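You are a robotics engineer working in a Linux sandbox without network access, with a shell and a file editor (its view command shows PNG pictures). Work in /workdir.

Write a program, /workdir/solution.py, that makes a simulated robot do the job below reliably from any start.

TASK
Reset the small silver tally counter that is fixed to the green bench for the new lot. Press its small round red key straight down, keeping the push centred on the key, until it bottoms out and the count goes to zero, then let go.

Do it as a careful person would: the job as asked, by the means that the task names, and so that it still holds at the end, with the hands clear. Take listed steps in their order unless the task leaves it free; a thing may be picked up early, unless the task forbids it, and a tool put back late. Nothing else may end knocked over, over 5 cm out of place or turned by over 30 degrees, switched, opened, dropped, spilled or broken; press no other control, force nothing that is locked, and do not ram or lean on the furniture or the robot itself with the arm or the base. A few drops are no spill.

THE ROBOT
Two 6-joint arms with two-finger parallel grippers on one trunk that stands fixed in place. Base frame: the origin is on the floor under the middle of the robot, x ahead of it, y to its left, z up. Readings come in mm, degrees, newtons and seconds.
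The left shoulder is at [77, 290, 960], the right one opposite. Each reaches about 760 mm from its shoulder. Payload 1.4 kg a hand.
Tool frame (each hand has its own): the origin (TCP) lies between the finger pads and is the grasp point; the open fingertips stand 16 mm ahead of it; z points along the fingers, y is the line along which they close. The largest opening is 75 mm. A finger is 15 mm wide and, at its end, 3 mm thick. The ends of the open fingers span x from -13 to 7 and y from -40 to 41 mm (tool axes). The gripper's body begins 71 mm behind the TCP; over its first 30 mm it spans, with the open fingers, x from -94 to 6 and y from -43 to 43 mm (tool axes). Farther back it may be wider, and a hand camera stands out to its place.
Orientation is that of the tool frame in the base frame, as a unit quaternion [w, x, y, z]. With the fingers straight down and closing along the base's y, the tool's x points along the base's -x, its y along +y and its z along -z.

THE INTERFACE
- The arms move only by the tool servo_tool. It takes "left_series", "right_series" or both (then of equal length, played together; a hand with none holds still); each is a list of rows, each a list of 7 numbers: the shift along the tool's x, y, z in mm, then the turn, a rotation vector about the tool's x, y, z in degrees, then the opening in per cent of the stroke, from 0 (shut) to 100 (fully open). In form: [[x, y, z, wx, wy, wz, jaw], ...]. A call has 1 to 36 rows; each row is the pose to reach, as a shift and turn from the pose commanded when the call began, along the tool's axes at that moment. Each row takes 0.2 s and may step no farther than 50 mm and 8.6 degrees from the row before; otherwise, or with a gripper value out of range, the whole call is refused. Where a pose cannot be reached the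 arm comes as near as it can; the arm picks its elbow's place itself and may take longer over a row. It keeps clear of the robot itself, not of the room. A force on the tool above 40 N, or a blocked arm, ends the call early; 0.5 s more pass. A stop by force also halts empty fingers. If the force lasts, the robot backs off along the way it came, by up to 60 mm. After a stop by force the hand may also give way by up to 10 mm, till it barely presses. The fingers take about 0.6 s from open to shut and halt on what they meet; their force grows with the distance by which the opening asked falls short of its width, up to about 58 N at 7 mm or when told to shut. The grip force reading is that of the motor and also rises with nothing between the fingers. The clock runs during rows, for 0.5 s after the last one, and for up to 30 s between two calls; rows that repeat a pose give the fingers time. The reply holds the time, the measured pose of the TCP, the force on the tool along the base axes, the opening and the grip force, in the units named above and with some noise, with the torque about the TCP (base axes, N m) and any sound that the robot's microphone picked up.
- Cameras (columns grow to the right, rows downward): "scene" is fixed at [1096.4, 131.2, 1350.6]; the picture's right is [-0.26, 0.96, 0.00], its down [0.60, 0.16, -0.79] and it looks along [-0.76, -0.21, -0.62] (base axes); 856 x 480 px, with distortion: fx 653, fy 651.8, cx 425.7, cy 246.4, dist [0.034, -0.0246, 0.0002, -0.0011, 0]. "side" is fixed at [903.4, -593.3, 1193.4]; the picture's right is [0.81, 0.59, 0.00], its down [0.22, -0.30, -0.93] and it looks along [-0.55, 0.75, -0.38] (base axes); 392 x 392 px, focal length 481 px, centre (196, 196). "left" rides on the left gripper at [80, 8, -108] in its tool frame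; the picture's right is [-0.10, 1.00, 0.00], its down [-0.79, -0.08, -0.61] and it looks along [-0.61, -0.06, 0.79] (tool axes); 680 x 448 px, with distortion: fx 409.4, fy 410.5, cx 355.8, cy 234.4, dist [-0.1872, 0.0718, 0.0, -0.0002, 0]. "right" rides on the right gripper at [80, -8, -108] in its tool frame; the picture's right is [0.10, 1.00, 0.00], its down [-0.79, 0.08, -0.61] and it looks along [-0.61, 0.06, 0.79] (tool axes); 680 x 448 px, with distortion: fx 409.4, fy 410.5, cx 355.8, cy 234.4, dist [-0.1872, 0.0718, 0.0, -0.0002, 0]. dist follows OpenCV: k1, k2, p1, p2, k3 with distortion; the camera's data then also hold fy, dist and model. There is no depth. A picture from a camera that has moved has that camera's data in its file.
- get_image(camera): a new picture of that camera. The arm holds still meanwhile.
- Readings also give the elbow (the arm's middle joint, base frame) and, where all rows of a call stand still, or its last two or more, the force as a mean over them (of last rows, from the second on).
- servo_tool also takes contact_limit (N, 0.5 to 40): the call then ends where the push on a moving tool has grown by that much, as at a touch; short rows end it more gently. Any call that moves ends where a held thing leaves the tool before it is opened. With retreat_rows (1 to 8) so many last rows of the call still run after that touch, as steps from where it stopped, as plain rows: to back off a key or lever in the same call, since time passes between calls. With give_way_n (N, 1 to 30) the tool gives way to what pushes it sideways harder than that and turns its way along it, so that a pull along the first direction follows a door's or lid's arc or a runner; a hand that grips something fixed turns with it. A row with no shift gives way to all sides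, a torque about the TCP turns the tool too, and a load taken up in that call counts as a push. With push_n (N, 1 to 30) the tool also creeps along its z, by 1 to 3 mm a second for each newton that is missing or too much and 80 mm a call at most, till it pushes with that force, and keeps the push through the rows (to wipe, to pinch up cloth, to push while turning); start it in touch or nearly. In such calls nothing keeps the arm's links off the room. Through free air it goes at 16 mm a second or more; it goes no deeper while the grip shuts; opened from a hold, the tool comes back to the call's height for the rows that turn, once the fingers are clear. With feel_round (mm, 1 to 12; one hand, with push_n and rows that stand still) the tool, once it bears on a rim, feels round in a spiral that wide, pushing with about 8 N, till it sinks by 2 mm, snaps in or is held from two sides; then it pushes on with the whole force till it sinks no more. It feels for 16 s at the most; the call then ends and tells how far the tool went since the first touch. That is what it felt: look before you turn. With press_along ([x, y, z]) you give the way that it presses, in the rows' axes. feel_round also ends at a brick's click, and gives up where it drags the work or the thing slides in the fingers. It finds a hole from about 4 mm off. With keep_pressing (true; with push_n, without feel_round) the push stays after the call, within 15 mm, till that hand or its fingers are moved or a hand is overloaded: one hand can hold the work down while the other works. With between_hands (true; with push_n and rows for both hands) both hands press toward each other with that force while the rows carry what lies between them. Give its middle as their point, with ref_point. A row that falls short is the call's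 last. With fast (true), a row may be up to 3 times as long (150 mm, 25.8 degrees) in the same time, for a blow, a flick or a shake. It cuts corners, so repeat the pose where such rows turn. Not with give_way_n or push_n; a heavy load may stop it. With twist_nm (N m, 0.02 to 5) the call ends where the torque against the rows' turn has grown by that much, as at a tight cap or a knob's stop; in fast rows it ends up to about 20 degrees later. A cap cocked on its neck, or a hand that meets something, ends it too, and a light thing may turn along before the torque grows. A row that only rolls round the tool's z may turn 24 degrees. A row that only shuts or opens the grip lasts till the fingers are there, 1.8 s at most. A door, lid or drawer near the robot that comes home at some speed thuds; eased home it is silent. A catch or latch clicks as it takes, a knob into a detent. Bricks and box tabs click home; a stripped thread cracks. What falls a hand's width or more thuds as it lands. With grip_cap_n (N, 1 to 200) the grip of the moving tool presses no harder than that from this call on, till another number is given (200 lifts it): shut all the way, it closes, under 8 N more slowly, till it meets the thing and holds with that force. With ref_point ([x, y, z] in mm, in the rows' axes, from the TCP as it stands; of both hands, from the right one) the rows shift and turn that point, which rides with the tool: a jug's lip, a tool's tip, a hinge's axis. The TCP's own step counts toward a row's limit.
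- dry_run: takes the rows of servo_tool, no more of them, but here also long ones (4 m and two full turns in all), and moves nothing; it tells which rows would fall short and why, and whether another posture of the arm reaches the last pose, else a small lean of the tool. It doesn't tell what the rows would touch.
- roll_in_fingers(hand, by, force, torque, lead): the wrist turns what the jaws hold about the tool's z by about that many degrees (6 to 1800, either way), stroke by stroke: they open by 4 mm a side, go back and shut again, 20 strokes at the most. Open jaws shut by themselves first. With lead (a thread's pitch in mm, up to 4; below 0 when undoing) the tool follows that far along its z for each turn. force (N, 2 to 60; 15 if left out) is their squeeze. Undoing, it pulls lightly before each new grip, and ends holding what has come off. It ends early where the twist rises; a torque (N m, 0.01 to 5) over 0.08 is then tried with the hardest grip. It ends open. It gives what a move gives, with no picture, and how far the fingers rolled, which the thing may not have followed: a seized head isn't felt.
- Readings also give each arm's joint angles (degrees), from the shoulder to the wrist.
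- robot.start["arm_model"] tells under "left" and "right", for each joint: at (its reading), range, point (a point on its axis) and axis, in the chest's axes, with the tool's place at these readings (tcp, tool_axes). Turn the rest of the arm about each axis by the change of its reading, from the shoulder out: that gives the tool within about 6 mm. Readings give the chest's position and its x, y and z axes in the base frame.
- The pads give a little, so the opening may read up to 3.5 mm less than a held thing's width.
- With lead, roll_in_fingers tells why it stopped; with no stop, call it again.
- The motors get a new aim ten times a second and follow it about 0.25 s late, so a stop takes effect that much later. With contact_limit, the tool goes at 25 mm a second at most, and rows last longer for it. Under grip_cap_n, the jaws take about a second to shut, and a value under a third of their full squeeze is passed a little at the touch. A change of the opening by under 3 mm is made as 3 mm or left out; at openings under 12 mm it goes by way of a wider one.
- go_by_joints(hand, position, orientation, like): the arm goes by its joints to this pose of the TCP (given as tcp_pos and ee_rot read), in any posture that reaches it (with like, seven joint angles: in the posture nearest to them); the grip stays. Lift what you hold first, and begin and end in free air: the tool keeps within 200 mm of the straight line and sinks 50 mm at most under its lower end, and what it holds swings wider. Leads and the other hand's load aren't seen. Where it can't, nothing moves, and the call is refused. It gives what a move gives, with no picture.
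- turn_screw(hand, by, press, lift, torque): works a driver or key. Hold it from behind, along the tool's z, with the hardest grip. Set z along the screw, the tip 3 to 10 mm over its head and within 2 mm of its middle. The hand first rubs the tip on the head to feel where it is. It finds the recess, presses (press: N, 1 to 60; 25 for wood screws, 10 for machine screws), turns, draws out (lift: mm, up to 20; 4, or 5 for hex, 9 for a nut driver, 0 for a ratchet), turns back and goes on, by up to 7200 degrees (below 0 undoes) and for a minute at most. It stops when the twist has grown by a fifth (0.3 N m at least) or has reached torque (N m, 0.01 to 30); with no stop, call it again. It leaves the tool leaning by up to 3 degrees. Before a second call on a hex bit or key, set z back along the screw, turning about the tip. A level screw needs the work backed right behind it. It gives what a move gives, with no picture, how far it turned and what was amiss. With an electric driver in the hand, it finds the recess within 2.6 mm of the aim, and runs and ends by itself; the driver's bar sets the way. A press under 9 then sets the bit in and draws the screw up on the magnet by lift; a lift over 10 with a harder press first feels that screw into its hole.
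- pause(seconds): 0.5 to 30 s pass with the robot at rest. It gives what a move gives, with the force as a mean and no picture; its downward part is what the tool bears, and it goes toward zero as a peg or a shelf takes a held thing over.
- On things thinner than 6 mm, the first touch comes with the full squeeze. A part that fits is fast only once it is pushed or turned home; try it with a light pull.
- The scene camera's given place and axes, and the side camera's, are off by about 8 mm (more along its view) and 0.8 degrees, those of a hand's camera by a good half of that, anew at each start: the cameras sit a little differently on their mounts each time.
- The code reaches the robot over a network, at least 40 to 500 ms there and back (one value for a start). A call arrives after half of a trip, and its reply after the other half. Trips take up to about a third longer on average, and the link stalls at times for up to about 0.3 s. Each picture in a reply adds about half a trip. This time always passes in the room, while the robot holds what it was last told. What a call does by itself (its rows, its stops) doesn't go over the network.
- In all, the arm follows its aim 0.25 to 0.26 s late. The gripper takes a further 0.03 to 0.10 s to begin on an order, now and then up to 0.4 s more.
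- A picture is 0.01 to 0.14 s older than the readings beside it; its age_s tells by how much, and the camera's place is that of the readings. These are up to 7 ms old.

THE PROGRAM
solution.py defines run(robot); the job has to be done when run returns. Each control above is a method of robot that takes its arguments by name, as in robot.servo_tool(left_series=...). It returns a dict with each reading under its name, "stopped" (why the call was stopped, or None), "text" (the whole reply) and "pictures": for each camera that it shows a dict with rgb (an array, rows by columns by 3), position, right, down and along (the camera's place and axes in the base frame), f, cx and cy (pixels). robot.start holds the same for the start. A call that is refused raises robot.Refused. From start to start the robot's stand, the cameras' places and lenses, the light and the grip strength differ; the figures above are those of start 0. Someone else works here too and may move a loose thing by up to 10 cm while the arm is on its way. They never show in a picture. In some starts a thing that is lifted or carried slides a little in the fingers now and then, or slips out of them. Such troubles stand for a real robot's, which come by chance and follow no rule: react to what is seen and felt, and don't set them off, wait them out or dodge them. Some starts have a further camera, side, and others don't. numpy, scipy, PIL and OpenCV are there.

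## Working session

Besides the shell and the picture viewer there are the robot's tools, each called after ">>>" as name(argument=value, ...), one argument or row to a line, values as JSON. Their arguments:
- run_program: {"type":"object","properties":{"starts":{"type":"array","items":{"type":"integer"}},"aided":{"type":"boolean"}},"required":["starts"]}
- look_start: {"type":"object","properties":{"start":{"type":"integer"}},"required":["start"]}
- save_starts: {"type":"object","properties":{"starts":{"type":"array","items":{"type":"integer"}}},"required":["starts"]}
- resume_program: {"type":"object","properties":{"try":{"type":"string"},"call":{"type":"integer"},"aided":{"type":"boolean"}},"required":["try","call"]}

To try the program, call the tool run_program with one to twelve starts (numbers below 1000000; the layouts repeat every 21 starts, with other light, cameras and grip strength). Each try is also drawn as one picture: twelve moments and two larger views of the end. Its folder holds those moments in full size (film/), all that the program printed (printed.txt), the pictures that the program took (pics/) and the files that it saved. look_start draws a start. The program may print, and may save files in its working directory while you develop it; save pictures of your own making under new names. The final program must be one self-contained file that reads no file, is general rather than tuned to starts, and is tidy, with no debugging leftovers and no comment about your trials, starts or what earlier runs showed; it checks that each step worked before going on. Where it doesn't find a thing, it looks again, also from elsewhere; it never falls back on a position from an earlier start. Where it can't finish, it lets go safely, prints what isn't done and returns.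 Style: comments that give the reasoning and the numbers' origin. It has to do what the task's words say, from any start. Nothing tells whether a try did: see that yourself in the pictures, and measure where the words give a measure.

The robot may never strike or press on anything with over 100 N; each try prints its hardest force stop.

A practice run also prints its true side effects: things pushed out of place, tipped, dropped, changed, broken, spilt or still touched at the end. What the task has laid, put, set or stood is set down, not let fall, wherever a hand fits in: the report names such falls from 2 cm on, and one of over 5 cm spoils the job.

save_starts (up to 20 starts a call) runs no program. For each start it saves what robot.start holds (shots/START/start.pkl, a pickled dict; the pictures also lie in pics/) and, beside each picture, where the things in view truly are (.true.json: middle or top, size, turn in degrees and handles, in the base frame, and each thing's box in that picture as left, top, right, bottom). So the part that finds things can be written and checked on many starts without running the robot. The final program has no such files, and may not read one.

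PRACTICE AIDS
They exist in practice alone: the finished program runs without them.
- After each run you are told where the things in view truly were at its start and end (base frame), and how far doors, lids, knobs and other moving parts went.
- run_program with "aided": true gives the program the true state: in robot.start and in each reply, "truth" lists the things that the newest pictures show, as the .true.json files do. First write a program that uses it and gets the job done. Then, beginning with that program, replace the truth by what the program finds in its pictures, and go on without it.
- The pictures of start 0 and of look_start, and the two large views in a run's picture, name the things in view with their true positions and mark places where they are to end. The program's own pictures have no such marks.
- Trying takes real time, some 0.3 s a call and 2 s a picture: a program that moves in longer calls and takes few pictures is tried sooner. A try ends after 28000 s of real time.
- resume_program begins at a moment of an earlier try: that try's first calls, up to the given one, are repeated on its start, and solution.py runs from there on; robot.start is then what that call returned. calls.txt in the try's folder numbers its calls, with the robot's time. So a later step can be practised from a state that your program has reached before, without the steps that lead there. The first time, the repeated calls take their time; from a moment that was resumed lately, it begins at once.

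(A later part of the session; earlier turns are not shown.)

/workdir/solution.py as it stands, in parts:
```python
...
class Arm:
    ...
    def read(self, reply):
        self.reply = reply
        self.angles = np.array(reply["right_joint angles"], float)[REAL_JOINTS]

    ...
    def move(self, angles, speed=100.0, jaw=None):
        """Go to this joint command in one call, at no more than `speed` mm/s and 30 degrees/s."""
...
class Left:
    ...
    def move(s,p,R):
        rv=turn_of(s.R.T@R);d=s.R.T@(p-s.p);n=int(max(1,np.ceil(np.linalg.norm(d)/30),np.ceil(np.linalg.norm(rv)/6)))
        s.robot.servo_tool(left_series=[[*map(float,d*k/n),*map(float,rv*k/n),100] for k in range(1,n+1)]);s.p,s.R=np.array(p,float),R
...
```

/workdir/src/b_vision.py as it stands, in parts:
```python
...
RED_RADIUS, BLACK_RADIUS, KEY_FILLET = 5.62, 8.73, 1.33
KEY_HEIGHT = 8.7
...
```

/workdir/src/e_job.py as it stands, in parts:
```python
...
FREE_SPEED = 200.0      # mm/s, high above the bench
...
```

```bash
cd /workdir && cat src/a_head.py src/b_vision.py
```

```text
"""Reset the tally counter: press its red key straight down until it bottoms out, then let go.

The key lies near the end of the right arm's reach, so the hand comes in slanted and presses
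with the lower edge of its shut fingertips.  The motors' readings are centimetres off and the
key is 11 mm wide, so the fingertip is steered by the hand's camera, which sees both of them.
Lengths are in mm, angles in degrees, forces in N.
"""
from dataclasses import dataclass

import cv2
import numpy as np
from scipy.ndimage import gaussian_filter, gaussian_filter1d, map_coordinates
from scipy.optimize import least_squares
from scipy.spatial.transform import Rotation

UP = np.array([0.0, 0.0, 1.0])


class Unfinished(Exception):
    """The job can't go on from here; the message says why."""


def rotation(vector):
    return Rotation.from_rotvec(vector, degrees=True).as_matrix()


def turn_of(matrix):
    return Rotation.from_matrix(matrix).as_rotvec(degrees=True)


def unit(v):
    return v / np.linalg.norm(v, axis=-1, keepdims=True)


# ---------------------------------------------------------------------------------- pictures

class View:
    """One picture with its camera.  `axes` and `place` take camera to base coordinates."""

    def __init__(self, picture):
        self.rgb = np.asarray(picture["rgb"], np.float32)
        self.axes = Rotation.from_matrix(
            np.c_[picture["right"], picture["down"], picture["along"]]).as_matrix()
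        self.place = np.array(picture["position"], float)
        self.focal = np.array([picture["f"], picture.get("fy", picture["f"])], float)
        self.centre = np.array([picture["cx"], picture["cy"]], float)
        self.dist = np.array(picture.get("dist", np.zeros(5)), float)
        self.smooth = gaussian_filter(self.rgb, (0.6, 0.6, 0))
        r, g, b = np.moveaxis(self.smooth, 2, 0)
        # One channel for each part, in which that part is brighter than what surrounds it.
        self.red = r - (g + b) / 2
        self.dark = -(r + g + b) / 3
        self.pale_green = -0.5 * self.dark + g - (r + b) / 2

    def project(self, points):
        x, y = points[..., 0] / points[..., 2], points[..., 1] / points[..., 2]
        k1, k2, p1, p2, k3 = self.dist
        r2 = x * x + y * y
        k = 1 + r2 * (k1 + r2 * (k2 + r2 * k3))
        bent = np.stack([x * k + 2 * p1 * x * y + p2 * (r2 + 2 * x * x),
                         y * k + 2 * p2 * x * y + p1 * (r2 + 2 * y * y)], -1)
        return bent * self.focal + self.centre

    def ray(self, pixel):
        normal = ((np.asarray(pixel, float) - self.centre) / self.focal).reshape(1, 1, 2)
        return unit(np.r_[cv2.undistortPoints(normal, np.eye(3), self.dist)[0, 0], 1.0])

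    def holds(self, pixels, margin):
        size = np.array(self.rgb.shape[1::-1])
        return np.all((pixels >= margin) & (pixels <= size - 1 - margin), -1)


def sample(channel, pixels):
    return map_coordinates(channel, [pixels[..., 1], pixels[..., 0]], order=1, mode="nearest")


def step_across(channel, pixels, normals, reach):
    """How much brighter the channel is just inside an outline than just outside it."""
    return sample(channel, pixels - reach * normals) - sample(channel, pixels + reach * normals)


def find_edges(channel, pixels, normals, reach):
    """The steepest fall along each outward normal, to a fraction of a pixel, and its slope."""
    step = 0.25
    along = np.arange(-reach - 1, reach + 1.01, step)
    profiles = sample(channel, pixels[:, None] + along[:, None] * normals[:, None])
    fall = -gaussian_filter1d(profiles, 2, order=1, mode="nearest") / step
    before, here, after = fall[:, :-2], fall[:, 1:-1], fall[:, 2:]
    peaks = np.where((here >= before) & (here > after), here, 0)
    best = np.argmax(peaks * np.exp(-0.5 * (along[1:-1] / reach) ** 2), 1)
    a, b, c, slope = (m[np.arange(len(best)), best] for m in (before, here, after, peaks))
    between = np.clip(0.5 * (a - c) / np.minimum(a - 2 * b + c, -1e-6), -1, 1)
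    return pixels + (along[best + 1] + between * step)[:, None] * normals, slope


def outline(view, cloud, axes, origin, spacing=1.5):
    """Evenly spaced points on a convex body's outline: in the body, in the picture, normals."""
    pixels = view.project(cloud @ axes.T + origin)
    first = cv2.convexHull(pixels.astype(np.float32), returnPoints=False)[:, 0]
    second = np.roll(first, -1)
    sides = pixels[second] - pixels[first]
    ends = np.cumsum(np.linalg.norm(sides, axis=1))
    at = np.linspace(0, ends[-1], max(16, int(ends[-1] / spacing)) + 2)[1:-1]
    k = np.searchsorted(ends, at)
    share = (1 - (ends[k] - at) / np.linalg.norm(sides[k], axis=1))[:, None]
    points = cloud[first[k]] * (1 - share) + cloud[second[k]] * share
    seen = pixels[first[k]] + share * sides[k]
    normals = unit(sides[k, ::-1] * [1, -1])
    normals *= np.sign(np.sum(normals * (seen - pixels[first].mean(0)), 1))[:, None]
    return points, seen, normals


def covered(pixels, shape, margin):
    shape = cv2.convexHull(shape.astype(np.float32))
    return np.array([cv2.pointPolygonTest(shape, (float(u), float(v)), True) > -margin
                     for u, v in pixels])


# ----------------------------------------------------------------------------------- counter
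# The counter's own frame: the origin is the middle of the red key's top at rest, x points to
# the display, y to the black count key, z up.  The sizes were measured in close pictures.

KEY_GAP = 24.7
RED_RADIUS, BLACK_RADIUS, KEY_FILLET = 5.62, 8.73, 1.33
KEY_HEIGHT = 8.7
KEY_STROKE = 5.0
DISPLAY_X, DISPLAY_Y, DISPLAY_Z = (24.17, 38.48), (-4.32, 31.49), -9.2
DIGIT_X, DIGIT_YS, DIGIT_WIDTH = 31.4, (1.9, 9.7, 17.5, 25.3), 4.5


def key_cloud(y, radius, top):
    angles = np.linspace(0, 2 * np.pi, 48, endpoint=False)
    rings = [(radius, -KEY_HEIGHT)] + [
        (radius - KEY_FILLET * (1 - np.cos(a)), top - KEY_FILLET * (1 - np.sin(a)))
        for a in np.radians([0, 30, 60, 90])]
    return np.vstack([np.c_[r * np.cos(angles), y + r * np.sin(angles), np.full(48, z)]
                      for r, z in rings])


RED_KEY = key_cloud(0.0, RED_RADIUS, 0.0)
BLACK_KEY = key_cloud(KEY_GAP, BLACK_RADIUS, -0.25)
DISPLAY = np.array([[x, y, DISPLAY_Z] for x in DISPLAY_X for y in DISPLAY_Y])
RED_MIDDLE = -KEY_HEIGHT / 2 * UP


@dataclass
class Sighting:
    """The counter's frame in a view's camera coordinates, and how well the outlines agreed."""
    view: View
    axes: np.ndarray
    origin: np.ndarray
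    sunk: float = 0.0
    agreement: tuple = (0.0, 0.0, 0.0)          # share of the outline: red, black, display

    def in_base(self):
        return self.view.axes @ self.axes, self.view.place + self.view.axes @ self.origin

    def pixels(self, points):
        return self.view.project(points @ self.axes.T + self.origin)

    def elevation(self):
        return np.degrees(np.arcsin(-unit(self.origin) @ self.axes[:, 2]))


def red_spots(view):
    """Middle and area of each compact patch that is red, not orange or brown."""
    r, g, b = np.moveaxis(view.smooth, 2, 0)
    mask = (r - g > 25) & (r > 1.35 * g) & (g - b < 0.4 * (r - g)) & (b - g < 0.6 * (r - g))
    count, labels, stats, _ = cv2.connectedComponentsWithStats(mask.astype(np.uint8))
    spots = []
    for k in range(1, count):
        if not 10 <= stats[k, cv2.CC_STAT_AREA] <= 6000:
            continue
        rows, columns = np.nonzero(labels == k)
        redness = view.red[rows, columns]
        # The key tints the shiny case around it; half of its own redness leaves that out.
        core = np.c_[columns, rows][redness > 0.5 * np.percentile(redness, 90)]
        if len(core) < 8:
            continue
        short, long = np.sqrt(np.abs(np.linalg.eigvalsh(np.cov(core.T))))
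        if long < 2.2 * short and len(core) > 0.7 * 4 * np.pi * short * long:
            spots.append((core.mean(0), len(core)))
    return spots


def darkness_inside(view, pixels, normals, reach):
    """From -1 to 1: how clearly an outline has a dark body inside it, whatever the light."""
    inside = -sample(view.dark, pixels - reach * normals)
    outside = -sample(view.dark, pixels + reach * normals)
    return np.clip((outside - inside) / (outside + inside + 20) / 0.2, -1, 1).mean(-1)


def pair_with_black_key(view, spot, axes, distance):
    """Hold the red key on its spot; try turns about the vertical and distances for the black."""
    ray = view.ray(spot)
    scales = np.geomspace(0.8, 1.25, 19)
    turned = axes @ rotation(np.outer(np.arange(0, 360, 4.0), UP))
    middles = distance * np.multiply.outer(scales, ray)[:, None] + KEY_GAP * turned[:, :, 1]
    # The black key's outline hardly changes its shape over so short a way: shift one copy.
    _, shape, normals = outline(view, BLACK_KEY - [0, KEY_GAP, 0] - RED_MIDDLE, axes, ray * distance)
    pixels = view.project(middles)[:, :, None] + (shape - spot) / scales[:, None, None, None]
    scores = darkness_inside(view, pixels, normals, max(1.2, 0.06 * np.ptp(shape[:, 0])))
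    i, j = np.unravel_index(np.argmax(scores), scores.shape)
    return scores[i, j], turned[j], ray * distance * scales[i] - turned[j] @ RED_MIDDLE


def poses_by_display(view, axes, origin):
    """Leans and turns about the red key at which the display's edges fit, the best first.

    A hand's readings may be 10 degrees off, which moves the display by more than the fine fit
    can take in.  Leans about the line of sight are made up for by the black key's place.
    """
    middle = origin + axes @ RED_MIDDLE
    spot = view.project(middle)
    wanted = view.project(middle + KEY_GAP * axes[:, 1]) - spot
    tried = []
    for swing in np.arange(-15, 15.1, 2.5):
        swung = rotation(swing * axes[:, 2]) @ axes
        now = view.project(middle + KEY_GAP * swung[:, 1]) - spot
        twist = np.degrees(np.arctan2(now[0] * wanted[1] - now[1] * wanted[0], now @ wanted))
        if abs(twist) > 13:
            continue
        swung = rotation(twist * unit(middle)) @ swung
        moved = middle * np.linalg.norm(now) / np.linalg.norm(wanted)
        for lean in np.arange(-13, 13.1, 1.0):
            leant = swung @ rotation([0, lean, 0])
            place = moved - leant @ RED_MIDDLE
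            _, pixels, normals = outline(view, DISPLAY, leant, place)
            score = np.clip(step_across(view.pale_green, pixels, normals, 1.2), -12, 12).mean()
            tried.append((score, leant, place))
    poses = []
    for _, leant, place in sorted(tried, key=lambda t: -t[0]):
        if all(np.linalg.norm(turn_of(leant.T @ other)) > 5 for other, _ in poses):
            poses.append((leant, place))
            if len(poses) == 4:
                break
    return poses


def settle_on_keys(view, axes, origin):
    """Try small shifts, distances and travels of the red key; gives likely origins and travels.

    There are several, since the keys' mirror images in the shiny case fit nearly as well.
    """
    steps = np.arange(-8.0, 8.1)
    shifts = np.stack(np.meshgrid(steps, steps), -1).reshape(-1, 1, 2)
    scales, travels = np.geomspace(0.9, 1.11, 15), np.arange(0, KEY_STROKE + 0.1, 0.5)
    spot = view.project(origin)
    _, pixels, normals = outline(view, BLACK_KEY, axes, origin)
    black = np.array([darkness_inside(view, spot + (pixels - spot) / scale + shifts, normals, 1.2)
                      for scale in scales])
    outlines = [outline(view, key_cloud(0.0, RED_RADIUS, -travel), axes, origin) for travel in travels]
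    red = np.array([np.clip(step_across(view.red, pixels + shifts, normals, 1.2) / 40, -1, 1).mean(-1)
                    for _, pixels, normals in outlines])
    scores = black.max(0) + red.max(0)
    guesses = []
    for _ in range(4):
        best = np.argmax(scores)
        distance = np.linalg.norm(origin) * scales[np.argmax(black[:, best])]
        guesses.append((view.ray(spot + shifts[best, 0]) * distance, travels[np.argmax(red[:, best])]))
        scores[np.linalg.norm(shifts - shifts[best], axis=2)[:, 0] < 3] = -np.inf
    return guesses


def fit_counter(view, axes, origin, trust, sunk=None, finger=None):
    """Fit the outlines of both keys and of the display to the picture's edges.

    `trust` is how far (degrees) the given axes may be off.  With `sunk`, a first guess, the
    red key's travel is fitted too.  `finger` is the outline of a fingertip that hides edges.
    """
    def pose(x):
        return axes @ rotation(x[:3]), origin + x[3:6]

    # Unknowns: turn, shift, the key's travel, and how much blur swells each of three outlines.
    x = np.zeros(10)
    x[6] = sunk or 0.0
    for reach in (4.0, 3.0, 2.0, 1.5):
        sunk_before = float(np.clip(x[6], 0, KEY_HEIGHT - 2))
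        clouds = (key_cloud(0.0, RED_RADIUS, -sunk_before), BLACK_KEY, DISPLAY)
        in_front = [] if finger is None else [finger]
        matches = []
        for cloud, channel in zip(clouds, (view.red, view.dark, view.pale_green)):
            points, pixels, normals = outline(view, cloud, *pose(x))
            free = view.holds(pixels, 3)
            for shape in in_front:
                free &= ~covered(pixels, shape, 3)
            if cloud is DISPLAY and Sighting(view, *pose(x)).elevation() < 14:
                free[:] = False                     # seen edge on, it is a mere line
            in_front.append(pixels)
            edges, slope = find_edges(channel, pixels[free], normals[free], reach)
            matches.append((points[free], edges, normals[free], np.clip(slope / 12, 0, 1)))

        def gaps(x):
            turned, place = pose(x)
            result = []
            for part, (points, edges, normals, _) in enumerate(matches):
                if part == 0:
                    rides = np.clip((points[:, 2] + KEY_HEIGHT) / (KEY_HEIGHT - sunk_before - KEY_FILLET), 0, 1)
                    points = points - np.outer(rides * (x[6] - sunk_before), UP)
                pixels = view.project(points @ turned.T + place)
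                result.append(np.sum((pixels - edges) * normals, 1) + x[7 + part])
            return result

        def misfit(x):
            tolerance = reach / 5
            soft = [m[3] * np.sign(g) * np.sqrt(np.log1p((g / tolerance) ** 2)) * tolerance
                    for g, m in zip(gaps(x), matches)]
            # Neighbouring edge points share their errors, so a prior's sigma counts as 0.7 px.
            return np.concatenate(soft + [0.7 * x[:3] / trust, x[3:6] / 100,
                                          [x[6] * (10 if sunk is None else 0.01)], 3 * x[7:]])

        x = least_squares(misfit, x, method="lm", max_nfev=150).x
    agreement = tuple(float(np.mean((np.abs(g) < 0.8) & (m[3] > 0.2))) if len(g) >= 8 else 0.0
                      for g, m in zip(gaps(x), matches))
    return Sighting(view, *pose(x), float(x[6]), agreement)


def counter_candidates(view):
    """Red spots with a larger dark key at the right distance beside them, the best first."""
    found = []
    for spot, area in red_spots(view):
        ray = view.ray(spot)
        level = view.axes.T
        _, shape, _ = outline(view, RED_KEY - RED_MIDDLE, level, ray * 300)
        distance = 300 * np.sqrt(cv2.contourArea(shape.astype(np.float32)) / area)
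        score, axes, origin = pair_with_black_key(view, spot, level, distance)
        if score > 0.45:
            found.append((score, Sighting(view, axes, origin)))
    return [sighting for _, sighting in sorted(found, key=lambda f: -f[0])]


def find_counter(view):
    """The counter anywhere in a hand's picture, borne out by both keys and the display."""
    for rough in counter_candidates(view)[:3]:
        fits = [fit_counter(view, *pose, trust=6)
                for pose in poses_by_display(view, rough.axes, rough.origin)]
        best = max(fits, key=lambda fit: sum(fit.agreement), default=None)
        if best and min(best.agreement) > 0.72:
            return best
    return None


def follow_counter(view, axes, key, finger):
    """The counter in a close picture, near the pose (base frame) that was last seen."""
    axes, origin = view.axes.T @ axes, view.axes.T @ (key - view.place)
    middle = origin + axes @ RED_MIDDLE
    expected = view.project(middle)
    size = 2 * RED_RADIUS * view.focal[0] / middle[2]
    spots = [s for s, area in red_spots(view)
             if np.linalg.norm(s - expected) < 3 * size and 0.15 < area / size ** 2 < 2]
    if spots:
        spot = min(spots, key=lambda s: np.linalg.norm(s - expected))
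        origin = origin + view.ray(spot) * np.linalg.norm(middle) - middle
    fits = [fit_counter(view, axes, place, 1.0, sunk, finger)
            for place, sunk in settle_on_keys(view, axes, origin)]
    best = max(fits, key=lambda fit: sum(fit.agreement))
    # Seen from low down, a third of the black key's outline is lost in gleams and mirror images.
    return best if sum(best.agreement[:2]) > 1.3 else None


def shows_zero(sighting):
    """Whether all four digits are hollow, with a stroke on either side, as only a zero is."""
    def ink(xs, ys):
        x, y = np.meshgrid(DIGIT_X + xs, ys)
        points = np.stack([x, y, np.full_like(x, DISPLAY_Z)], -1)
        return sample(sighting.view.dark, sighting.pixels(points))

    contrast = ink(np.linspace(-4, 4, 17), np.linspace(DIGIT_YS[0] - 4, DIGIT_YS[-1] + 4, 80)).std()
    hollows = []
    for y in DIGIT_YS:
        left, middle, right = ink(np.linspace(-1.2, 1.2, 5), y + np.array([-0.5, 0, 0.5]) * DIGIT_WIDTH)
        hollows.append(np.min(np.minimum(left, right) - middle))
    DEBUG('digits', np.array(hollows) / contrast)
    # A zero's middle is 2 to 3 such contrasts paler than its sides; a bar or stem leaves none.
    return min(hollows) > contrast
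```

```bash
cd /workdir && cat src/c_finger.py src/d_arm.py
```

```text
# --------------------------------------------------------------------------------- fingertip
# Tool frame.  The fingers end 16 mm ahead of the TCP (given); the rest was measured in pictures.

TIP_X, TIP_Z = 3.5, 16.0            # the fingers' foremost corner on the camera's side
TIP_THICKNESS, TIP_TAPER = 2.7, 0.17
PAD = 1.1                           # of that thickness; the pads vanish in a full squeeze


def finger_edges(opening):
    """Points on the outer flanks and the ends of both fingertips, and the way outward."""
    back = np.linspace(1.5, 16, 14)
    y = np.r_[TIP_THICKNESS + TIP_TAPER * back, np.linspace(PAD + 0.2, TIP_THICKNESS - 0.6, 3)]
    z = TIP_Z - np.r_[back, np.zeros(3)]
    one = np.c_[np.full(17, TIP_X), opening / 2 + y, z]
    outward = np.array([[0, 1, TIP_TAPER]] * 14 + [[0, 0, 1]] * 3)
    mirror = np.array([1, -1, 1])
    return np.vstack([one, one * mirror]), np.vstack([outward, outward * mirror])


@dataclass
class Fingers:
    """The tool frame in the hand camera's coordinates."""
    axes: np.ndarray
    origin: np.ndarray

    def edges(self, view, opening):
        points, outward = finger_edges(opening)
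        along = np.cross(outward, [1, 0, 0])
        pixels, ahead, outside = (view.project(p @ self.axes.T + self.origin)
                                  for p in (points, points + 0.1 * along, points + 0.1 * outward))
        normals = unit((ahead - pixels)[:, ::-1] * [1, -1])
        return pixels, normals * np.sign(np.sum(normals * (outside - pixels), 1))[:, None]

    def shape(self, view):
        """Points that span the shut fingertips in the picture."""
        return self.edges(view, -2 * PAD)[0]

    def lowest_corner(self, up):
        """The corner of the shut fingertips that touches a level surface first."""
        half = TIP_THICKNESS - PAD - KEY_FILLET / 3
        return self.axes @ [TIP_X, -half * np.sign(up @ self.axes[:, 1]), TIP_Z] + self.origin


def fit_fingers(shots, given):
    """Find how the camera truly sits, from (view, opening) pairs; None if the edges disagree.

    The known openings give the fingertips' distance, which one picture alone would not.
    """
    # Three times the mount's stated error, which is about 5 mm and larger along the view.
    across, along = np.arange(-12, 12.1, 0.75), np.arange(-24, 24.1, 1.5)
    shifts = np.stack(np.meshgrid(across, across, along), -1).reshape(-1, 3)
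    scores = np.zeros(len(shifts))
    for view, opening in shots:
        light = np.log(15 - view.dark)
        slopes = np.stack([gaussian_filter(light, 1.5, order=o) for o in ((0, 1), (1, 0))], -1)
        points = finger_edges(opening)[0] @ given.axes.T + given.origin
        pixels = np.round(view.project(points + shifts[:, None])).astype(int)
        rises = np.sum(slopes[pixels[..., 1], pixels[..., 0]] * given.edges(view, opening)[1], -1)
        scores += np.clip(rises, -0.08, 0.08).sum(1)

    def fingers(x):
        return Fingers(rotation(x[3:6]) @ given.axes, given.origin + x[:3])

    # Unknowns: shift, turn, how much blur swells the outline, and how far the shut pads give.
    x = np.r_[shifts[np.argmax(scores)], np.zeros(5)]
    for reach in (3.0, 2.0, 1.5):
        def outlines(x):
            return [fingers(x).edges(view, opening + x[7] * (opening < 0)) for view, opening in shots]

        found = [find_edges(view.dark, *o, reach) for (view, _), o in zip(shots, outlines(x))]
        edges, slopes = (np.concatenate(part) for part in zip(*found))

        def gaps(x):
            pixels, normals = (np.concatenate(part) for part in zip(*outlines(x)))
            return np.sum((pixels - edges) * normals, 1) + x[6]

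        x = least_squares(lambda x: np.r_[gaps(x) * np.clip(slopes / 10, 0, 1), x[3:6], 2 * x[6], x[7]],
                          x, loss="soft_l1", f_scale=0.3).x
    agreement = np.mean((np.abs(gaps(x)) < 0.6) & (slopes > 2))
    DEBUG('fingers', x, agreement)
    return fingers(x) if agreement > 0.65 else None


# --------------------------------------------------------------------------------------- arm

BASE, SHOULDER, ELBOW, PITCH, YAW, ROLL = range(6)
REAL_JOINTS = [0, 1, 3, 4, 5, 6]        # the third of the seven readings is a dummy
TIP = np.array([TIP_X, 0.0, TIP_Z])
ROW_TIME, MOST_ROWS = 0.2, 36           # given for servo_tool

# The elbow is straight at 14 degrees.  Under 40, a millimetre of reach swings it so far that
# the hand hops up and down.
LEAST_ELBOW = 40.0
# Rolled by 45 degrees, the hand's camera clears the bench and the gripper's body what stands to
# the right, and the camera sees the two keys side by side.
WORK_ROLL = 45.0
WORK_SLOPE = 48.0                       # of the fingers, where the reach allows so much

# Measured on this type of arm: how far a command must lead before friction lets the joint move,
# and each motor's stiffness in N m per radian.
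SLACK = np.array([0.3, 1.1, 0.9, 0.55, 0.35, 0.35])
STIFFNESS = np.array([80.0, 80.0, 80.0, 10.0, 10.0, 10.0])


class Arm:
    """The right arm, commanded joint by joint through its kinematic model."""

    def __init__(self, robot):
        self.robot = robot
        start = robot.start
        model = start["arm_model"]["right"]
        chest, chest_axes = np.array(start["chest position"]), np.array(start["chest axes"]).T
        self.rest = np.array(model["at"])[REAL_JOINTS]
        self.points = np.array(model["point"])[REAL_JOINTS] @ chest_axes.T + chest
        self.axes = unit(np.array(model["axis"])[REAL_JOINTS] @ chest_axes.T)
        self.tool_axes = Rotation.from_matrix(chest_axes @ np.array(model["tool_axes"]).T).as_matrix()
        self.tcp = chest_axes @ model["tcp"] + chest
        self.command = self.rest.copy()
        self.jaw = 100.0
        self.read(start)

    def read(self, reply):
        self.reply = reply
        self.angles = np.array(reply["right_joint angles"], float)[REAL_JOINTS]

    def look(self, camera="right"):
        return View(self.robot.get_image(camera=camera)["pictures"][camera])

    def pose(self, angles):
        """The tool's axes and the TCP at these joint angles."""
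        axes, tcp = self.tool_axes, self.tcp
        turns = rotation(self.axes * (angles - self.rest)[:, None])
        for turn, point in zip(turns[::-1], self.points[::-1]):
            axes, tcp = turn @ axes, turn @ (tcp - point) + point
        return axes, tcp

    def tip(self, angles):
        axes, tcp = self.pose(angles)
        return tcp + axes @ TIP

    def levers(self):
        """How far the fingertip moves for a degree of each joint, one column a joint."""
        here = self.tip(self.angles)
        return np.transpose([self.tip(self.angles + 0.01 * e) - here for e in np.eye(6)]) / 0.01

    def bearing(self, point):
        x, y, _ = point - self.points[BASE]
        return np.degrees(np.arctan2(y, x))

    def posture(self, target):
        """Joint angles that put the fingertip there, with the fingers as steep as they may be."""
        def angles(x):
            return np.r_[x, 90.0, WORK_ROLL]

        def misfit(x):
            slope = np.degrees(np.arcsin(-self.pose(angles(x))[0][2, 2]))
            return np.r_[self.tip(angles(x)) - target, 0.05 * (slope - WORK_SLOPE)]

        low = [-np.inf, -np.inf, LEAST_ELBOW, -np.inf]
        solved = least_squares(misfit, [self.bearing(target), 60, 60, 20], bounds=(low, np.inf))
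        if np.linalg.norm(solved.fun[:3]) > 3:
            raise Unfinished("the counter is out of the arm's reach")
        return angles(solved.x)

    def path(self, angles, count):
        """The tool's poses at equal steps from the present command to this one."""
        return [self.pose(between) for between in np.linspace(self.command, angles, count + 1)]

    def move(self, angles, speed=100.0, jaw=None):
        """Go to this joint command in one call, at no more than `speed` mm/s and 30 degrees/s."""
        poses = self.path(angles, 10)
        longest = max(max(np.linalg.norm(q - p) / speed, np.linalg.norm(turn_of(a.T @ b)) / 30)
                      for (a, p), (b, q) in zip(poses, poses[1:]))
        count = int(np.clip(np.ceil(10 * longest / ROW_TIME), 1, MOST_ROWS))
        self.jaw = self.jaw if jaw is None else jaw
        (axes, tcp), *poses = self.path(angles, count)
        rows = [np.r_[axes.T @ (p - tcp), turn_of(axes.T @ a), self.jaw].tolist() for a, p in poses]
        self.read(self.robot.servo_tool(right_series=rows))
        self.command = np.array(angles, float)
        if self.reply["stopped"]:
            self.command = self.angles.copy()
            raise Unfinished(f"the arm was stopped ({self.reply['stopped']})")

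    def step(self, change, speed=100.0):
        """Turn the joints by so much from where they are, taking up most of their slack."""
        way = np.sign(change) * (np.abs(change) > 0.12)
        lead = self.command - self.angles
        lead = np.where(way != 0, way * np.maximum(way * lead, 0.6 * SLACK), lead)
        self.move(self.angles + lead + change, speed)

    def slacken(self):
        """Stop pushing.  A wrist still wound up would drag the fingertip along as it lifts."""
        self.move(self.angles)

    def lift(self, height):
        """Raise the fingertip by the shoulder alone, which is nearly straight up."""
        self.step(np.eye(6)[SHOULDER] * height / self.levers()[2, SHOULDER])
```

```bash
cd /workdir && cat src/e_job.py
```

```text
# ------------------------------------------------------------------------------------- guide

TOUCH_GAP = 1.1         # fingertip and key touch while their fitted outlines are this far apart
# Places of the fingertip, as (behind the key, above it).  From the reading places the camera
# sees the digits over the keys; each step of the approach about halves the way that is left.
READING_PLACES = ((110, 100), (95, 115))
APPROACH = ((70, 60), (30, 35), (0, 22))
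CENTRED = 1.0           # a fifth of the key's radius, and about what a single move strays
STILL_CENTRED = 2.5     # well inside the key's flat top, whose radius is 4.3
TRAVEL_ERROR = 0.3      # of the key's travel as seen: one pixel at the fingertip
FINE_SPEED = 40.0       # mm/s
MOST_FORCE = 30.0       # keys take up to 25 N; the arm stops itself at 40


class Guide:
    """Steers the shut fingertip in the counter's frame, with a new picture after each move."""

    def __init__(self, arm, fingers, sighting):
        self.arm, self.fingers, self.sighting = arm, fingers, sighting
        self.axes = sighting.in_base()[0]

    def offset(self):
        """Where the fingertip is, from the middle of the key's top at rest."""
        axes, origin = self.sighting.axes, self.sighting.origin
        return axes.T @ (self.fingers.lowest_corner(axes[:, 2]) - origin) - TOUCH_GAP * UP

    def levers(self):
        return self.sighting.in_base()[0].T @ self.arm.levers()

    def observe(self):
        for _ in range(3):
            view = self.arm.look()
            key = self.sighting.in_base()[1]
            sighting = follow_counter(view, self.axes, key, self.fingers.shape(view))
            if sighting:
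                self.sighting = sighting
                # The keys alone don't fix the counter's lean; without the display it would drift.
                if sighting.agreement[2] > 0.85:
                    self.axes = sighting.in_base()[0]
                DEBUG(self)
                return
        raise Unfinished("the counter was lost from view")

    def hover(self, behind, above):
        arm = self.arm
        axes, key = self.sighting.in_base()
        ahead = unit(axes.T @ (key - arm.points[BASE]) * [1, 1, 0])
        target = arm.tip(arm.angles) + axes @ (above * UP - behind * ahead - self.offset())
        arm.step(arm.posture(target) - arm.angles)

    def inspect(self, place):
        """Stand back and find the whole counter afresh; False if it isn't to be seen."""
        self.hover(*place)
        sighting = find_counter(self.arm.look())
        if sighting:
            self.sighting, self.axes = sighting, sighting.in_base()[0]
            DEBUG(self)
        return sighting is not None

    def approach(self):
        for place in APPROACH:
            self.hover(*place)
            self.observe()

    def turns_for(self, shift):
        """Joint turns for a small shift, without base and elbow, which move too coarsely."""
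        joints = [SHOULDER, PITCH, YAW]
        turns = np.zeros(6)
        turns[joints] = np.linalg.solve(self.levers()[:, joints], shift)
        return turns

    def land(self):
        """Bring the fingertip down on the middle of the key, through a funnel."""
        for tolerance in np.linspace(CENTRED, 2 * CENTRED, 70):     # eased if it takes long
            offset = self.offset()
            if offset[2] < 0.5 and np.linalg.norm(offset[:2]) < tolerance:
                return
            if self.sighting.sunk > 0.5:
                self.rise(4)                # pressed off its middle: begin again from the air
                continue
            # The shoulder sticks and slips, but along a known line: aim that line at the key.
            sink = self.levers()[:, SHOULDER] / self.levers()[2, SHOULDER]
            miss = np.linalg.norm(offset - sink * offset[2])
            funnel = np.clip(5 * (miss - tolerance), -2, 12)
            height = max(funnel, offset[2] - max(4, 0.4 * offset[2]))
            self.arm.step(self.turns_for(0.8 * (sink * height - offset)), FINE_SPEED)
            self.observe()
        raise Unfinished("the fingertip didn't settle on the middle of the key")

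    def press(self):
        """Push harder and harder, until the key is down and 3 N more take it no deeper.

        The joints are springs, so a lead of torque / stiffness at each one gives a plain downward
        force at the fingertip.  The shoulder's slack is taken up, so that it is the joint that
        makes the stroke: the wrist's swing would draw the fingertip back across the key.
        """
        force, deepest, moved_at = 0.0, 0.0, 0.0
        while self.sighting.sunk < KEY_STROKE - 2 * TRAVEL_ERROR or force < moved_at + 3:
            if force >= MOST_FORCE:
                raise Unfinished("the key didn't go all the way down")
            force += max(1.5, 0.15 * force)
            torques = -force * np.degrees(self.levers()[2]) / 1000
            # Sideways the way counts twice, since friction holds the fingertip back.
            way = (-KEY_STROKE * UP - self.offset()) * [2, 2, 1]
            lead = np.degrees(torques / STIFFNESS) + self.turns_for(way)
            lead[SHOULDER] += SLACK[SHOULDER]
            self.arm.move(self.arm.angles + lead)
            self.observe()
            if np.linalg.norm(self.offset()[:2]) > STILL_CENTRED:
                raise Unfinished("the fingertip slid from the middle of the key")
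            if self.sighting.sunk > deepest + TRAVEL_ERROR:
                deepest, moved_at = self.sighting.sunk, force
        DEBUG('force', force)

    def rise(self, clearance):
        """Let go of the key and lift until the fingertip is seen to be this far above it."""
        self.arm.slacken()
        for _ in range(5):
            self.arm.lift(clearance + 6 - self.offset()[2])
            self.observe()
            if self.offset()[2] > clearance:
                return
        raise Unfinished("the fingertip didn't come clear of the key")

    def confirm(self):
        """Check that the key has come up again and that the count is zero."""
        if self.sighting.sunk > 1:
            raise Unfinished("the key stays down")
        if not any(self.inspect(place) and shows_zero(self.sighting) for place in READING_PLACES):
            raise Unfinished("the display wasn't seen to show zero")


# --------------------------------------------------------------------------------------- job

ATTEMPTS = 4
FREE_SPEED = 200.0      # mm/s, high above the bench
# Bearings from the right shoulder that span the bench without coming near the left hand.
SWEEP = (20.0, 5.0, 35.0)


def lookout(bearing):
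    """The fingertip stays as high as at rest, half a metre out, and the camera looks ahead."""
    return np.array([np.clip(bearing, min(SWEEP), max(SWEEP)), 44.0, 44.0, 62.0, 90.0, 0.0])


def bearings(arm):
    """Where to look: first where a fixed camera sees such a pair of keys, then everywhere."""
    for camera in ("scene", "side"):
        if camera in arm.robot.start["pictures"]:
            for rough in counter_candidates(arm.look(camera))[:1]:
                yield arm.bearing(rough.in_base()[1])
    yield from SWEEP


def measure_fingers(arm):
    """Shut the fingers in three steps before the camera, to find the fingertip in its frame."""
    shots = []
    for jaw in (100.0, 30.0, 0.0):
        arm.move(arm.command, jaw=jaw)
        arm.move(arm.command)                       # a still call lets the fingers settle
        shots.append((arm.look(), arm.reply["right_grip_width"] if jaw else -2 * PAD))
    view = shots[0][0]
    axes, tcp = arm.pose(arm.angles)
    return fit_fingers(shots, Fingers(view.axes.T @ axes, view.axes.T @ (tcp - view.place)))


def search(arm):
    """A guide to the counter, once the hand's camera has seen both keys and the display."""
    fingers = None
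    for bearing in bearings(arm):
        arm.move(lookout(bearing), FREE_SPEED)
        fingers = fingers or measure_fingers(arm)
        if fingers is None:
            continue
        for rough in counter_candidates(arm.look()):
            guide = Guide(arm, fingers, rough)
            # Go closer only to what is in reach and about at bench height, 150 mm further down.
            x, y, above = guide.offset()
            if np.hypot(x, y) < 320 and 50 < above < 250:
                if any(guide.inspect(place) for place in READING_PLACES):
                    return guide
                break
    raise Unfinished("the counter wasn't found" if fingers else "the fingertips weren't made out")


def reset_counter(arm):
    """Try until the count is seen to be zero; gives what is left undone, or None."""
    bottomed = False
    for _ in range(ATTEMPTS):
        try:
            guide = search(arm)
            if not (bottomed and shows_zero(guide.sighting)):
                guide.approach()
                guide.land()
                guide.press()
                bottomed = True
                guide.rise(15)
                guide.confirm()
            return None
        except (Unfinished, arm.robot.Refused) as reason:
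            print(f"An attempt failed: {reason}.")
            # First straight up, away from whatever is under the fingertip.
            arm.slacken()
            arm.lift(40)
    if bottomed:
        return "the red key was pressed home, but the count wasn't seen to be zero"
    return "the red key wasn't pressed home, so the counter isn't reset"


def run(robot):
    arm = Arm(robot)
    undone = "the counter isn't known to be reset"
    try:
        undone = reset_counter(arm)
        arm.move(lookout(arm.angles[BASE]), FREE_SPEED)
        arm.move(arm.rest, FREE_SPEED)
    except (Unfinished, robot.Refused) as reason:
        print(f"The hand couldn't go back to rest: {reason}.")
    print(f"Not done: {undone}." if undone else "The counter is reset and shows 0000.")
```

```bash
cd /workdir && python3 - <<'EOF'
import re
p='src/e_job.py'
s=open(p).read()
s=s.replace("        arm.move(arm.rest, FREE_SPEED)\n","        arm.move(arm.rest, FREE_SPEED, jaw=100.0)\n")
open(p,'w').write(s)
EOF
cat > dev/tidy.py <<'EOF'
parts=[]
for n in "a_head b_vision c_finger d_arm e_job".split():
    t=open(f"/workdir/src/{n}.py").read()
    parts.append("\n".join(l for l in t.split("\n") if "DEBUG" not in l).strip("\n"))
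open("/workdir/solution.py","w").write("\n\n\n".join(parts)+"\n")
EOF
python3 dev/tidy.py && python3 -m py_compile solution.py && wc solution.py && grep -n -i "debug\|truth\|open(\|pickle\|trial\|\bstart\b" solution.py; awk 'length>104{print FILENAME": "FNR": "length}' solution.py; python3 -m pyflakes solution.py 2>&1 | head; python3 - <<'EOF'
import ast,re,collections
src=open('/workdir/solution.py').read()
t=ast.parse(src)
names=set()
for n in ast.walk(t):
    if isinstance(n,(ast.FunctionDef,ast.ClassDef)): names.add(n.name)
    if isinstance(n,ast.Name) and isinstance(n.ctx,ast.Store): names.add(n.id)
    if isinstance(n,ast.Attribute) and isinstance(n.ctx,ast.Store): names.add(n.attr)
    if isinstance(n,ast.alias): names.add(n.asname or n.name)
for n in sorted(names):
    if len(re.findall(r'\b'+n+r'\b',src))<2: print('unused',n)
EOF
```

```text
  790  4646 36716 solution.py
485:        start = robot.start
486:        model = start["arm_model"]["right"]
487:        chest, chest_axes = np.array(start["chest position"]), np.array(start["chest axes"]).T
495:        self.read(start)
720:        if camera in arm.robot.start["pictures"]:
solution.py: 298: 112
python3.13: No module named pyflakes
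unused ELBOW
unused ROLL
unused run
```

```bash
cd /workdir && python3 - <<'EOF'
p='src/b_vision.py'
s=open(p).read()
old="""                    rides = np.clip((points[:, 2] + KEY_HEIGHT) / (KEY_HEIGHT - sunk_before - KEY_FILLET), 0, 1)
"""
new="""                    flank = KEY_HEIGHT - sunk_before - KEY_FILLET
                    rides = np.clip((points[:, 2] + KEY_HEIGHT) / flank, 0, 1)
"""
assert old in s
open(p,'w').write(s.replace(old,new))
EOF
python3 dev/tidy.py && python3 -m py_compile solution.py && md5sum solution.py && cp solution.py dev/final_v1.py
```

```text
0d651e81b5eb3ce8a792fc0dfbc0ebe1  solution.py
```

>>> run_program(
  starts=[100,101,102,103,104,105,106,107,108,109,110,111],
)

```text
start 100: the program ran to its end; ended at 60 s after 47 calls; force stops 0; side effects: none; picture: runs/020_start100/film.png
truly, at the start (base frame, mm): zero key middle [687.0, -34.0, 824.0], slid to -0.0 (shut 0.0, open 5.0)
truly, at the end (base frame, mm): zero key middle [687.0, -34.0, 824.0], slid to -0.0 (shut 0.0, open 5.0)
truly, parts that move: zero key slides from 0 (shut) to 5 (open) mm: -0 at the start, -0 to 5 on the way, -0 at the end; count key slides from 0 (shut) to 5 (open) mm: -0 at the start, -0 to -0 on the way, -0 at the end; kitchen scale tare button slides from 0 (shut) to 2 (open) mm: -0 at the start, -0 to -0 on the way, -0 at the end; top drawer slides from 0 (shut) to 380 (open) mm: 0 at the start, 0 to 0 on the way, 0 at the end; small spray bottle trigger turns from 0 (shut) to 20 (open) degrees: -0 at the start, -0 to -0 on the way, -0 at the end; middle drawer slides from 0 (shut) to 380 (open) mm: 0 at the start, 0 to 0 on the way, 0 at the end
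The counter is reset and shows 0000.

start 101: the program ran to its end; ended at 45 s after 49 calls; force stops 0; side effects: none; picture: runs/020_start101/film.png
truly, at the start (base frame, mm): zero key middle [687.0, -34.0, 824.0], slid to -0.0 (shut 0.0, open 5.0); count key middle [687.0, -9.0, 824.0], slid to -0.0 (shut 0.0, open 5.0); top drawer middle [576.0, 225.0, 650.0], slid to 0.0 (shut 0.0, open 380.0)
truly, at the end (base frame, mm): zero key middle [687.0, -34.0, 824.0], slid to -0.0 (shut 0.0, open 5.0); count key middle [687.0, -9.0, 824.0], slid to -0.0 (shut 0.0, open 5.0); top drawer middle [576.0, 225.0, 650.0], slid to 0.0 (shut 0.0, open 380.0)
truly, parts that move: zero key slides from 0 (shut) to 5 (open) mm: -0 at the start, -0 to 5 on the way, -0 at the end; count key slides from 0 (shut) to 5 (open) mm: -0 at the start, -0 to -0 on the way, -0 at the end; top drawer slides from 0 (shut) to 380 (open) mm: 0 at the start, 0 to 0 on the way, 0 at the end; kitchen scale tare button slides from 0 (shut) to 2 (open) mm: -0 at the start, -0 to -0 on the way, -0 at the end; small spray bottle trigger turns from 0 (shut) to 20 (open) degrees: -0 at the start, -0 to -0 on the way, -0 at the end; middle drawer slides from 0 (shut) to 380 (open) mm: 0 at the start, 0 to 0 on the way, 0 at the end
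The counter is reset and shows 0000.

start 102: the program ran to its end; ended at 40 s after 49 calls; force stops 0; side effects: none; picture: runs/020_start102/film.png
truly, at the start (base frame, mm): zero key middle [687.0, -34.0, 824.0], slid to -0.0 (shut 0.0, open 5.0); count key middle [687.0, -9.0, 824.0], slid to -0.0 (shut 0.0, open 5.0); top drawer middle [576.0, 225.0, 650.0], slid to 0.0 (shut 0.0, open 380.0)
truly, at the end (base frame, mm): zero key middle [687.0, -34.0, 824.0], slid to -0.0 (shut 0.0, open 5.0); count key middle [687.0, -9.0, 824.0], slid to -0.0 (shut 0.0, open 5.0); top drawer middle [576.0, 225.0, 650.0], slid to 0.0 (shut 0.0, open 380.0)
truly, parts that move: zero key slides from 0 (shut) to 5 (open) mm: -0 at the start, -0 to 5 on the way, -0 at the end; count key slides from 0 (shut) to 5 (open) mm: -0 at the start, -0 to -0 on the way, -0 at the end; top drawer slides from 0 (shut) to 380 (open) mm: 0 at the start, 0 to 0 on the way, 0 at the end; kitchen scale tare button slides from 0 (shut) to 2 (open) mm: -0 at the start, -0 to -0 on the way, -0 at the end; small spray bottle trigger turns from 0 (shut) to 20 (open) degrees: -0 at the start, -0 to -0 on the way, -0 at the end; middle drawer slides from 0 (shut) to 380 (open) mm: 0 at the start, 0 to 0 on the way, 0 at the end
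The counter is reset and shows 0000.

start 103: the program ran to its end; ended at 43 s after 51 calls; force stops 0; side effects: none; picture: runs/020_start103/film.png
truly, at the start (base frame, mm): zero key middle [687.0, -34.0, 824.0], slid to -0.0 (shut 0.0, open 5.0); count key middle [687.0, -9.0, 824.0], slid to -0.0 (shut 0.0, open 5.0); top drawer middle [576.0, 225.0, 650.0], slid to 0.0 (shut 0.0, open 380.0)
truly, at the end (base frame, mm): zero key middle [687.0, -34.0, 824.0], slid to -0.0 (shut 0.0, open 5.0); count key middle [687.0, -9.0, 824.0], slid to -0.0 (shut 0.0, open 5.0); top drawer middle [576.0, 225.0, 650.0], slid to 0.0 (shut 0.0, open 380.0)
truly, parts that move: zero key slides from 0 (shut) to 5 (open) mm: -0 at the start, -0 to 5 on the way, -0 at the end; count key slides from 0 (shut) to 5 (open) mm: -0 at the start, -0 to -0 on the way, -0 at the end; top drawer slides from 0 (shut) to 380 (open) mm: 0 at the start, 0 to 0 on the way, 0 at the end; kitchen scale tare button slides from 0 (shut) to 2 (open) mm: -0 at the start, -0 to -0 on the way, -0 at the end; small spray bottle trigger turns from 0 (shut) to 20 (open) degrees: -0 at the start, -0 to -0 on the way, -0 at the end; middle drawer slides from 0 (shut) to 380 (open) mm: 0 at the start, 0 to 0 on the way, 0 at the end
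The counter is reset and shows 0000.

start 104: the program ran to its end; ended at 53 s after 49 calls; force stops 0; side effects: none; picture: runs/020_start104/film.png
truly, at the start (base frame, mm): zero key middle [687.0, -34.0, 824.0], slid to -0.0 (shut 0.0, open 5.0); count key middle [687.0, -9.0, 824.0], slid to -0.0 (shut 0.0, open 5.0); top drawer middle [576.0, 225.0, 650.0], slid to 0.0 (shut 0.0, open 380.0)
truly, at the end (base frame, mm): zero key middle [687.0, -34.0, 824.0], slid to -0.0 (shut 0.0, open 5.0); count key middle [687.0, -9.0, 824.0], slid to -0.0 (shut 0.0, open 5.0); top drawer middle [576.0, 225.0, 650.0], slid to 0.0 (shut 0.0, open 380.0)
truly, parts that move: zero key slides from 0 (shut) to 5 (open) mm: -0 at the start, -0 to 5 on the way, -0 at the end; count key slides from 0 (shut) to 5 (open) mm: -0 at the start, -0 to -0 on the way, -0 at the end; top drawer slides from 0 (shut) to 380 (open) mm: 0 at the start, 0 to 0 on the way, 0 at the end; kitchen scale tare button slides from 0 (shut) to 2 (open) mm: -0 at the start, -0 to -0 on the way, -0 at the end; small spray bottle trigger turns from 0 (shut) to 20 (open) degrees: -0 at the start, -0 to -0 on the way, -0 at the end; middle drawer slides from 0 (shut) to 380 (open) mm: 0 at the start, 0 to 0 on the way, 0 at the end
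The counter is reset and shows 0000.

start 105: the program ran to its end; ended at 49 s after 60 calls; force stops 0; side effects: none; picture: runs/020_start105/film.png
truly, at the start (base frame, mm): zero key middle [737.0, -84.0, 824.0], slid to -0.0 (shut 0.0, open 5.0)
truly, at the end (base frame, mm): zero key middle [737.0, -84.0, 824.0], slid to -0.0 (shut 0.0, open 5.0)
truly, parts that move: zero key slides from 0 (shut) to 5 (open) mm: -0 at the start, -0 to 5 on the way, -0 at the end; count key slides from 0 (shut) to 5 (open) mm: -0 at the start, -0 to -0 on the way, -0 at the end; top drawer slides from 0 (shut) to 380 (open) mm: 0 at the start, 0 to 0 on the way, 0 at the end; kitchen scale tare button slides from 0 (shut) to 2 (open) mm: -0 at the start, -0 to -0 on the way, -0 at the end; small spray bottle trigger turns from 0 (shut) to 20 (open) degrees: -0 at the start, -0 to -0 on the way, -0 at the end; middle drawer slides from 0 (shut) to 380 (open) mm: 0 at the start, 0 to 0 on the way, 0 at the end
The counter is reset and shows 0000.

start 106: the program ran to its end; ended at 55 s after 51 calls; force stops 0; side effects: none; picture: runs/020_start106/film.png
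truly, at the start (base frame, mm): zero key middle [737.0, -34.0, 824.0], slid to -0.0 (shut 0.0, open 5.0)
truly, at the end (base frame, mm): zero key middle [737.0, -34.0, 824.0], slid to -0.0 (shut 0.0, open 5.0)
truly, parts that move: zero key slides from 0 (shut) to 5 (open) mm: -0 at the start, -0 to 5 on the way, -0 at the end; count key slides from 0 (shut) to 5 (open) mm: -0 at the start, -0 to -0 on the way, -0 at the end; top drawer slides from 0 (shut) to 380 (open) mm: 0 at the start, 0 to 0 on the way, 0 at the end; kitchen scale tare button slides from 0 (shut) to 2 (open) mm: -0 at the start, -0 to -0 on the way, -0 at the end; small spray bottle trigger turns from 0 (shut) to 20 (open) degrees: -0 at the start, -0 to -0 on the way, -0 at the end; middle drawer slides from 0 (shut) to 380 (open) mm: 0 at the start, 0 to 0 on the way, 0 at the end
The counter is reset and shows 0000.

start 107: the program ran to its end; ended at 48 s after 53 calls; force stops 0; side effects: none; picture: runs/020_start107/film.png
truly, at the start (base frame, mm): zero key middle [687.0, -34.0, 824.0], slid to -0.0 (shut 0.0, open 5.0); hand brush middle [720.0, -310.0, 919.0], turned -87.0 degrees; count key middle [687.0, -9.0, 824.0], slid to -0.0 (shut 0.0, open 5.0); top drawer middle [576.0, 225.0, 650.0], slid to 0.0 (shut 0.0, open 380.0)
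truly, at the end (base frame, mm): zero key middle [687.0, -34.0, 824.0], slid to -0.0 (shut 0.0, open 5.0); hand brush middle [720.0, -310.0, 919.0], turned -87.0 degrees; count key middle [687.0, -9.0, 824.0], slid to -0.0 (shut 0.0, open 5.0); top drawer middle [576.0, 225.0, 650.0], slid to 0.0 (shut 0.0, open 380.0)
truly, parts that move: zero key slides from 0 (shut) to 5 (open) mm: -0 at the start, -0 to 5 on the way, -0 at the end; count key slides from 0 (shut) to 5 (open) mm: -0 at the start, -0 to -0 on the way, -0 at the end; top drawer slides from 0 (shut) to 380 (open) mm: 0 at the start, 0 to 0 on the way, 0 at the end; kitchen scale tare button slides from 0 (shut) to 2 (open) mm: -0 at the start, -0 to -0 on the way, -0 at the end; small spray bottle trigger turns from 0 (shut) to 20 (open) degrees: -0 at the start, -0 to -0 on the way, -0 at the end; middle drawer slides from 0 (shut) to 380 (open) mm: 0 at the start, 0 to 0 on the way, 0 at the end
The counter is reset and shows 0000.

start 108: the program ran to its end; ended at 49 s after 62 calls; force stops 0; side effects: none; picture: runs/020_start108/film.png
truly, at the start (base frame, mm): zero key middle [737.0, -84.0, 824.0], slid to -0.0 (shut 0.0, open 5.0)
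truly, at the end (base frame, mm): zero key middle [737.0, -84.0, 824.0], slid to -0.0 (shut 0.0, open 5.0)
truly, parts that move: zero key slides from 0 (shut) to 5 (open) mm: -0 at the start, -0 to 5 on the way, -0 at the end; count key slides from 0 (shut) to 5 (open) mm: -0 at the start, -0 to -0 on the way, -0 at the end; top drawer slides from 0 (shut) to 380 (open) mm: 0 at the start, 0 to 0 on the way, 0 at the end; kitchen scale tare button slides from 0 (shut) to 2 (open) mm: -0 at the start, -0 to -0 on the way, -0 at the end; small spray bottle trigger turns from 0 (shut) to 20 (open) degrees: -0 at the start, -0 to -0 on the way, -0 at the end; middle drawer slides from 0 (shut) to 380 (open) mm: 0 at the start, 0 to 0 on the way, 0 at the end
The counter is reset and shows 0000.

start 109: the program ran to its end; ended at 45 s after 51 calls; force stops 0; side effects: none; picture: runs/020_start109/film.png
truly, at the start (base frame, mm): zero key middle [737.0, -34.0, 824.0], slid to -0.0 (shut 0.0, open 5.0)
truly, at the end (base frame, mm): zero key middle [737.0, -34.0, 824.0], slid to -0.0 (shut 0.0, open 5.0)
truly, parts that move: zero key slides from 0 (shut) to 5 (open) mm: -0 at the start, -0 to 5 on the way, -0 at the end; count key slides from 0 (shut) to 5 (open) mm: -0 at the start, -0 to -0 on the way, -0 at the end; top drawer slides from 0 (shut) to 380 (open) mm: 0 at the start, 0 to 0 on the way, 0 at the end; kitchen scale tare button slides from 0 (shut) to 2 (open) mm: -0 at the start, -0 to -0 on the way, -0 at the end; small spray bottle trigger turns from 0 (shut) to 20 (open) degrees: -0 at the start, -0 to -0 on the way, -0 at the end; middle drawer slides from 0 (shut) to 380 (open) mm: 0 at the start, 0 to 0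 on the way, 0 at the end
The counter is reset and shows 0000.

start 110: the program ran to its end; ended at 51 s after 47 calls; force stops 0; side effects: none; picture: runs/020_start110/film.png
truly, at the start (base frame, mm): zero key middle [687.0, -34.0, 824.0], slid to -0.0 (shut 0.0, open 5.0); count key middle [687.0, -9.0, 824.0], slid to -0.0 (shut 0.0, open 5.0)
truly, at the end (base frame, mm): zero key middle [687.0, -34.0, 824.0], slid to -0.0 (shut 0.0, open 5.0); count key middle [687.0, -9.0, 824.0], slid to -0.0 (shut 0.0, open 5.0)
truly, parts that move: zero key slides from 0 (shut) to 5 (open) mm: -0 at the start, -0 to 5 on the way, -0 at the end; count key slides from 0 (shut) to 5 (open) mm: -0 at the start, -0 to -0 on the way, -0 at the end; top drawer slides from 0 (shut) to 380 (open) mm: 0 at the start, 0 to 0 on the way, 0 at the end; kitchen scale tare button slides from 0 (shut) to 2 (open) mm: -0 at the start, -0 to -0 on the way, -0 at the end; small spray bottle trigger turns from 0 (shut) to 20 (open) degrees: -0 at the start, -0 to -0 on the way, -0 at the end; middle drawer slides from 0 (shut) to 380 (open) mm: 0 at the start, 0 to 0 on the way, 0 at the end
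The counter is reset and shows 0000.

start 111: the program ran to its end; ended at 51 s after 47 calls; force stops 0; side effects: none; picture: runs/020_start111/film.png
truly, at the start (base frame, mm): zero key middle [737.0, -84.0, 824.0], slid to -0.0 (shut 0.0, open 5.0)
truly, at the end (base frame, mm): zero key middle [737.0, -84.0, 824.0], slid to -0.0 (shut 0.0, open 5.0)
truly, parts that move: zero key slides from 0 (shut) to 5 (open) mm: -0 at the start, -0 to 5 on the way, -0 at the end; count key slides from 0 (shut) to 5 (open) mm: -0 at the start, -0 to -0 on the way, -0 at the end; top drawer slides from 0 (shut) to 380 (open) mm: 0 at the start, 0 to 0 on the way, 0 at the end; kitchen scale tare button slides from 0 (shut) to 2 (open) mm: -0 at the start, -0 to -0 on the way, -0 at the end; small spray bottle trigger turns from 0 (shut) to 20 (open) degrees: -0 at the start, -0 to -0 on the way, -0 at the end; middle drawer slides from 0 (shut) to 380 (open) mm: 0 at the start, 0 to 0 on the way, 0 at the end
The counter is reset and shows 0000.
```

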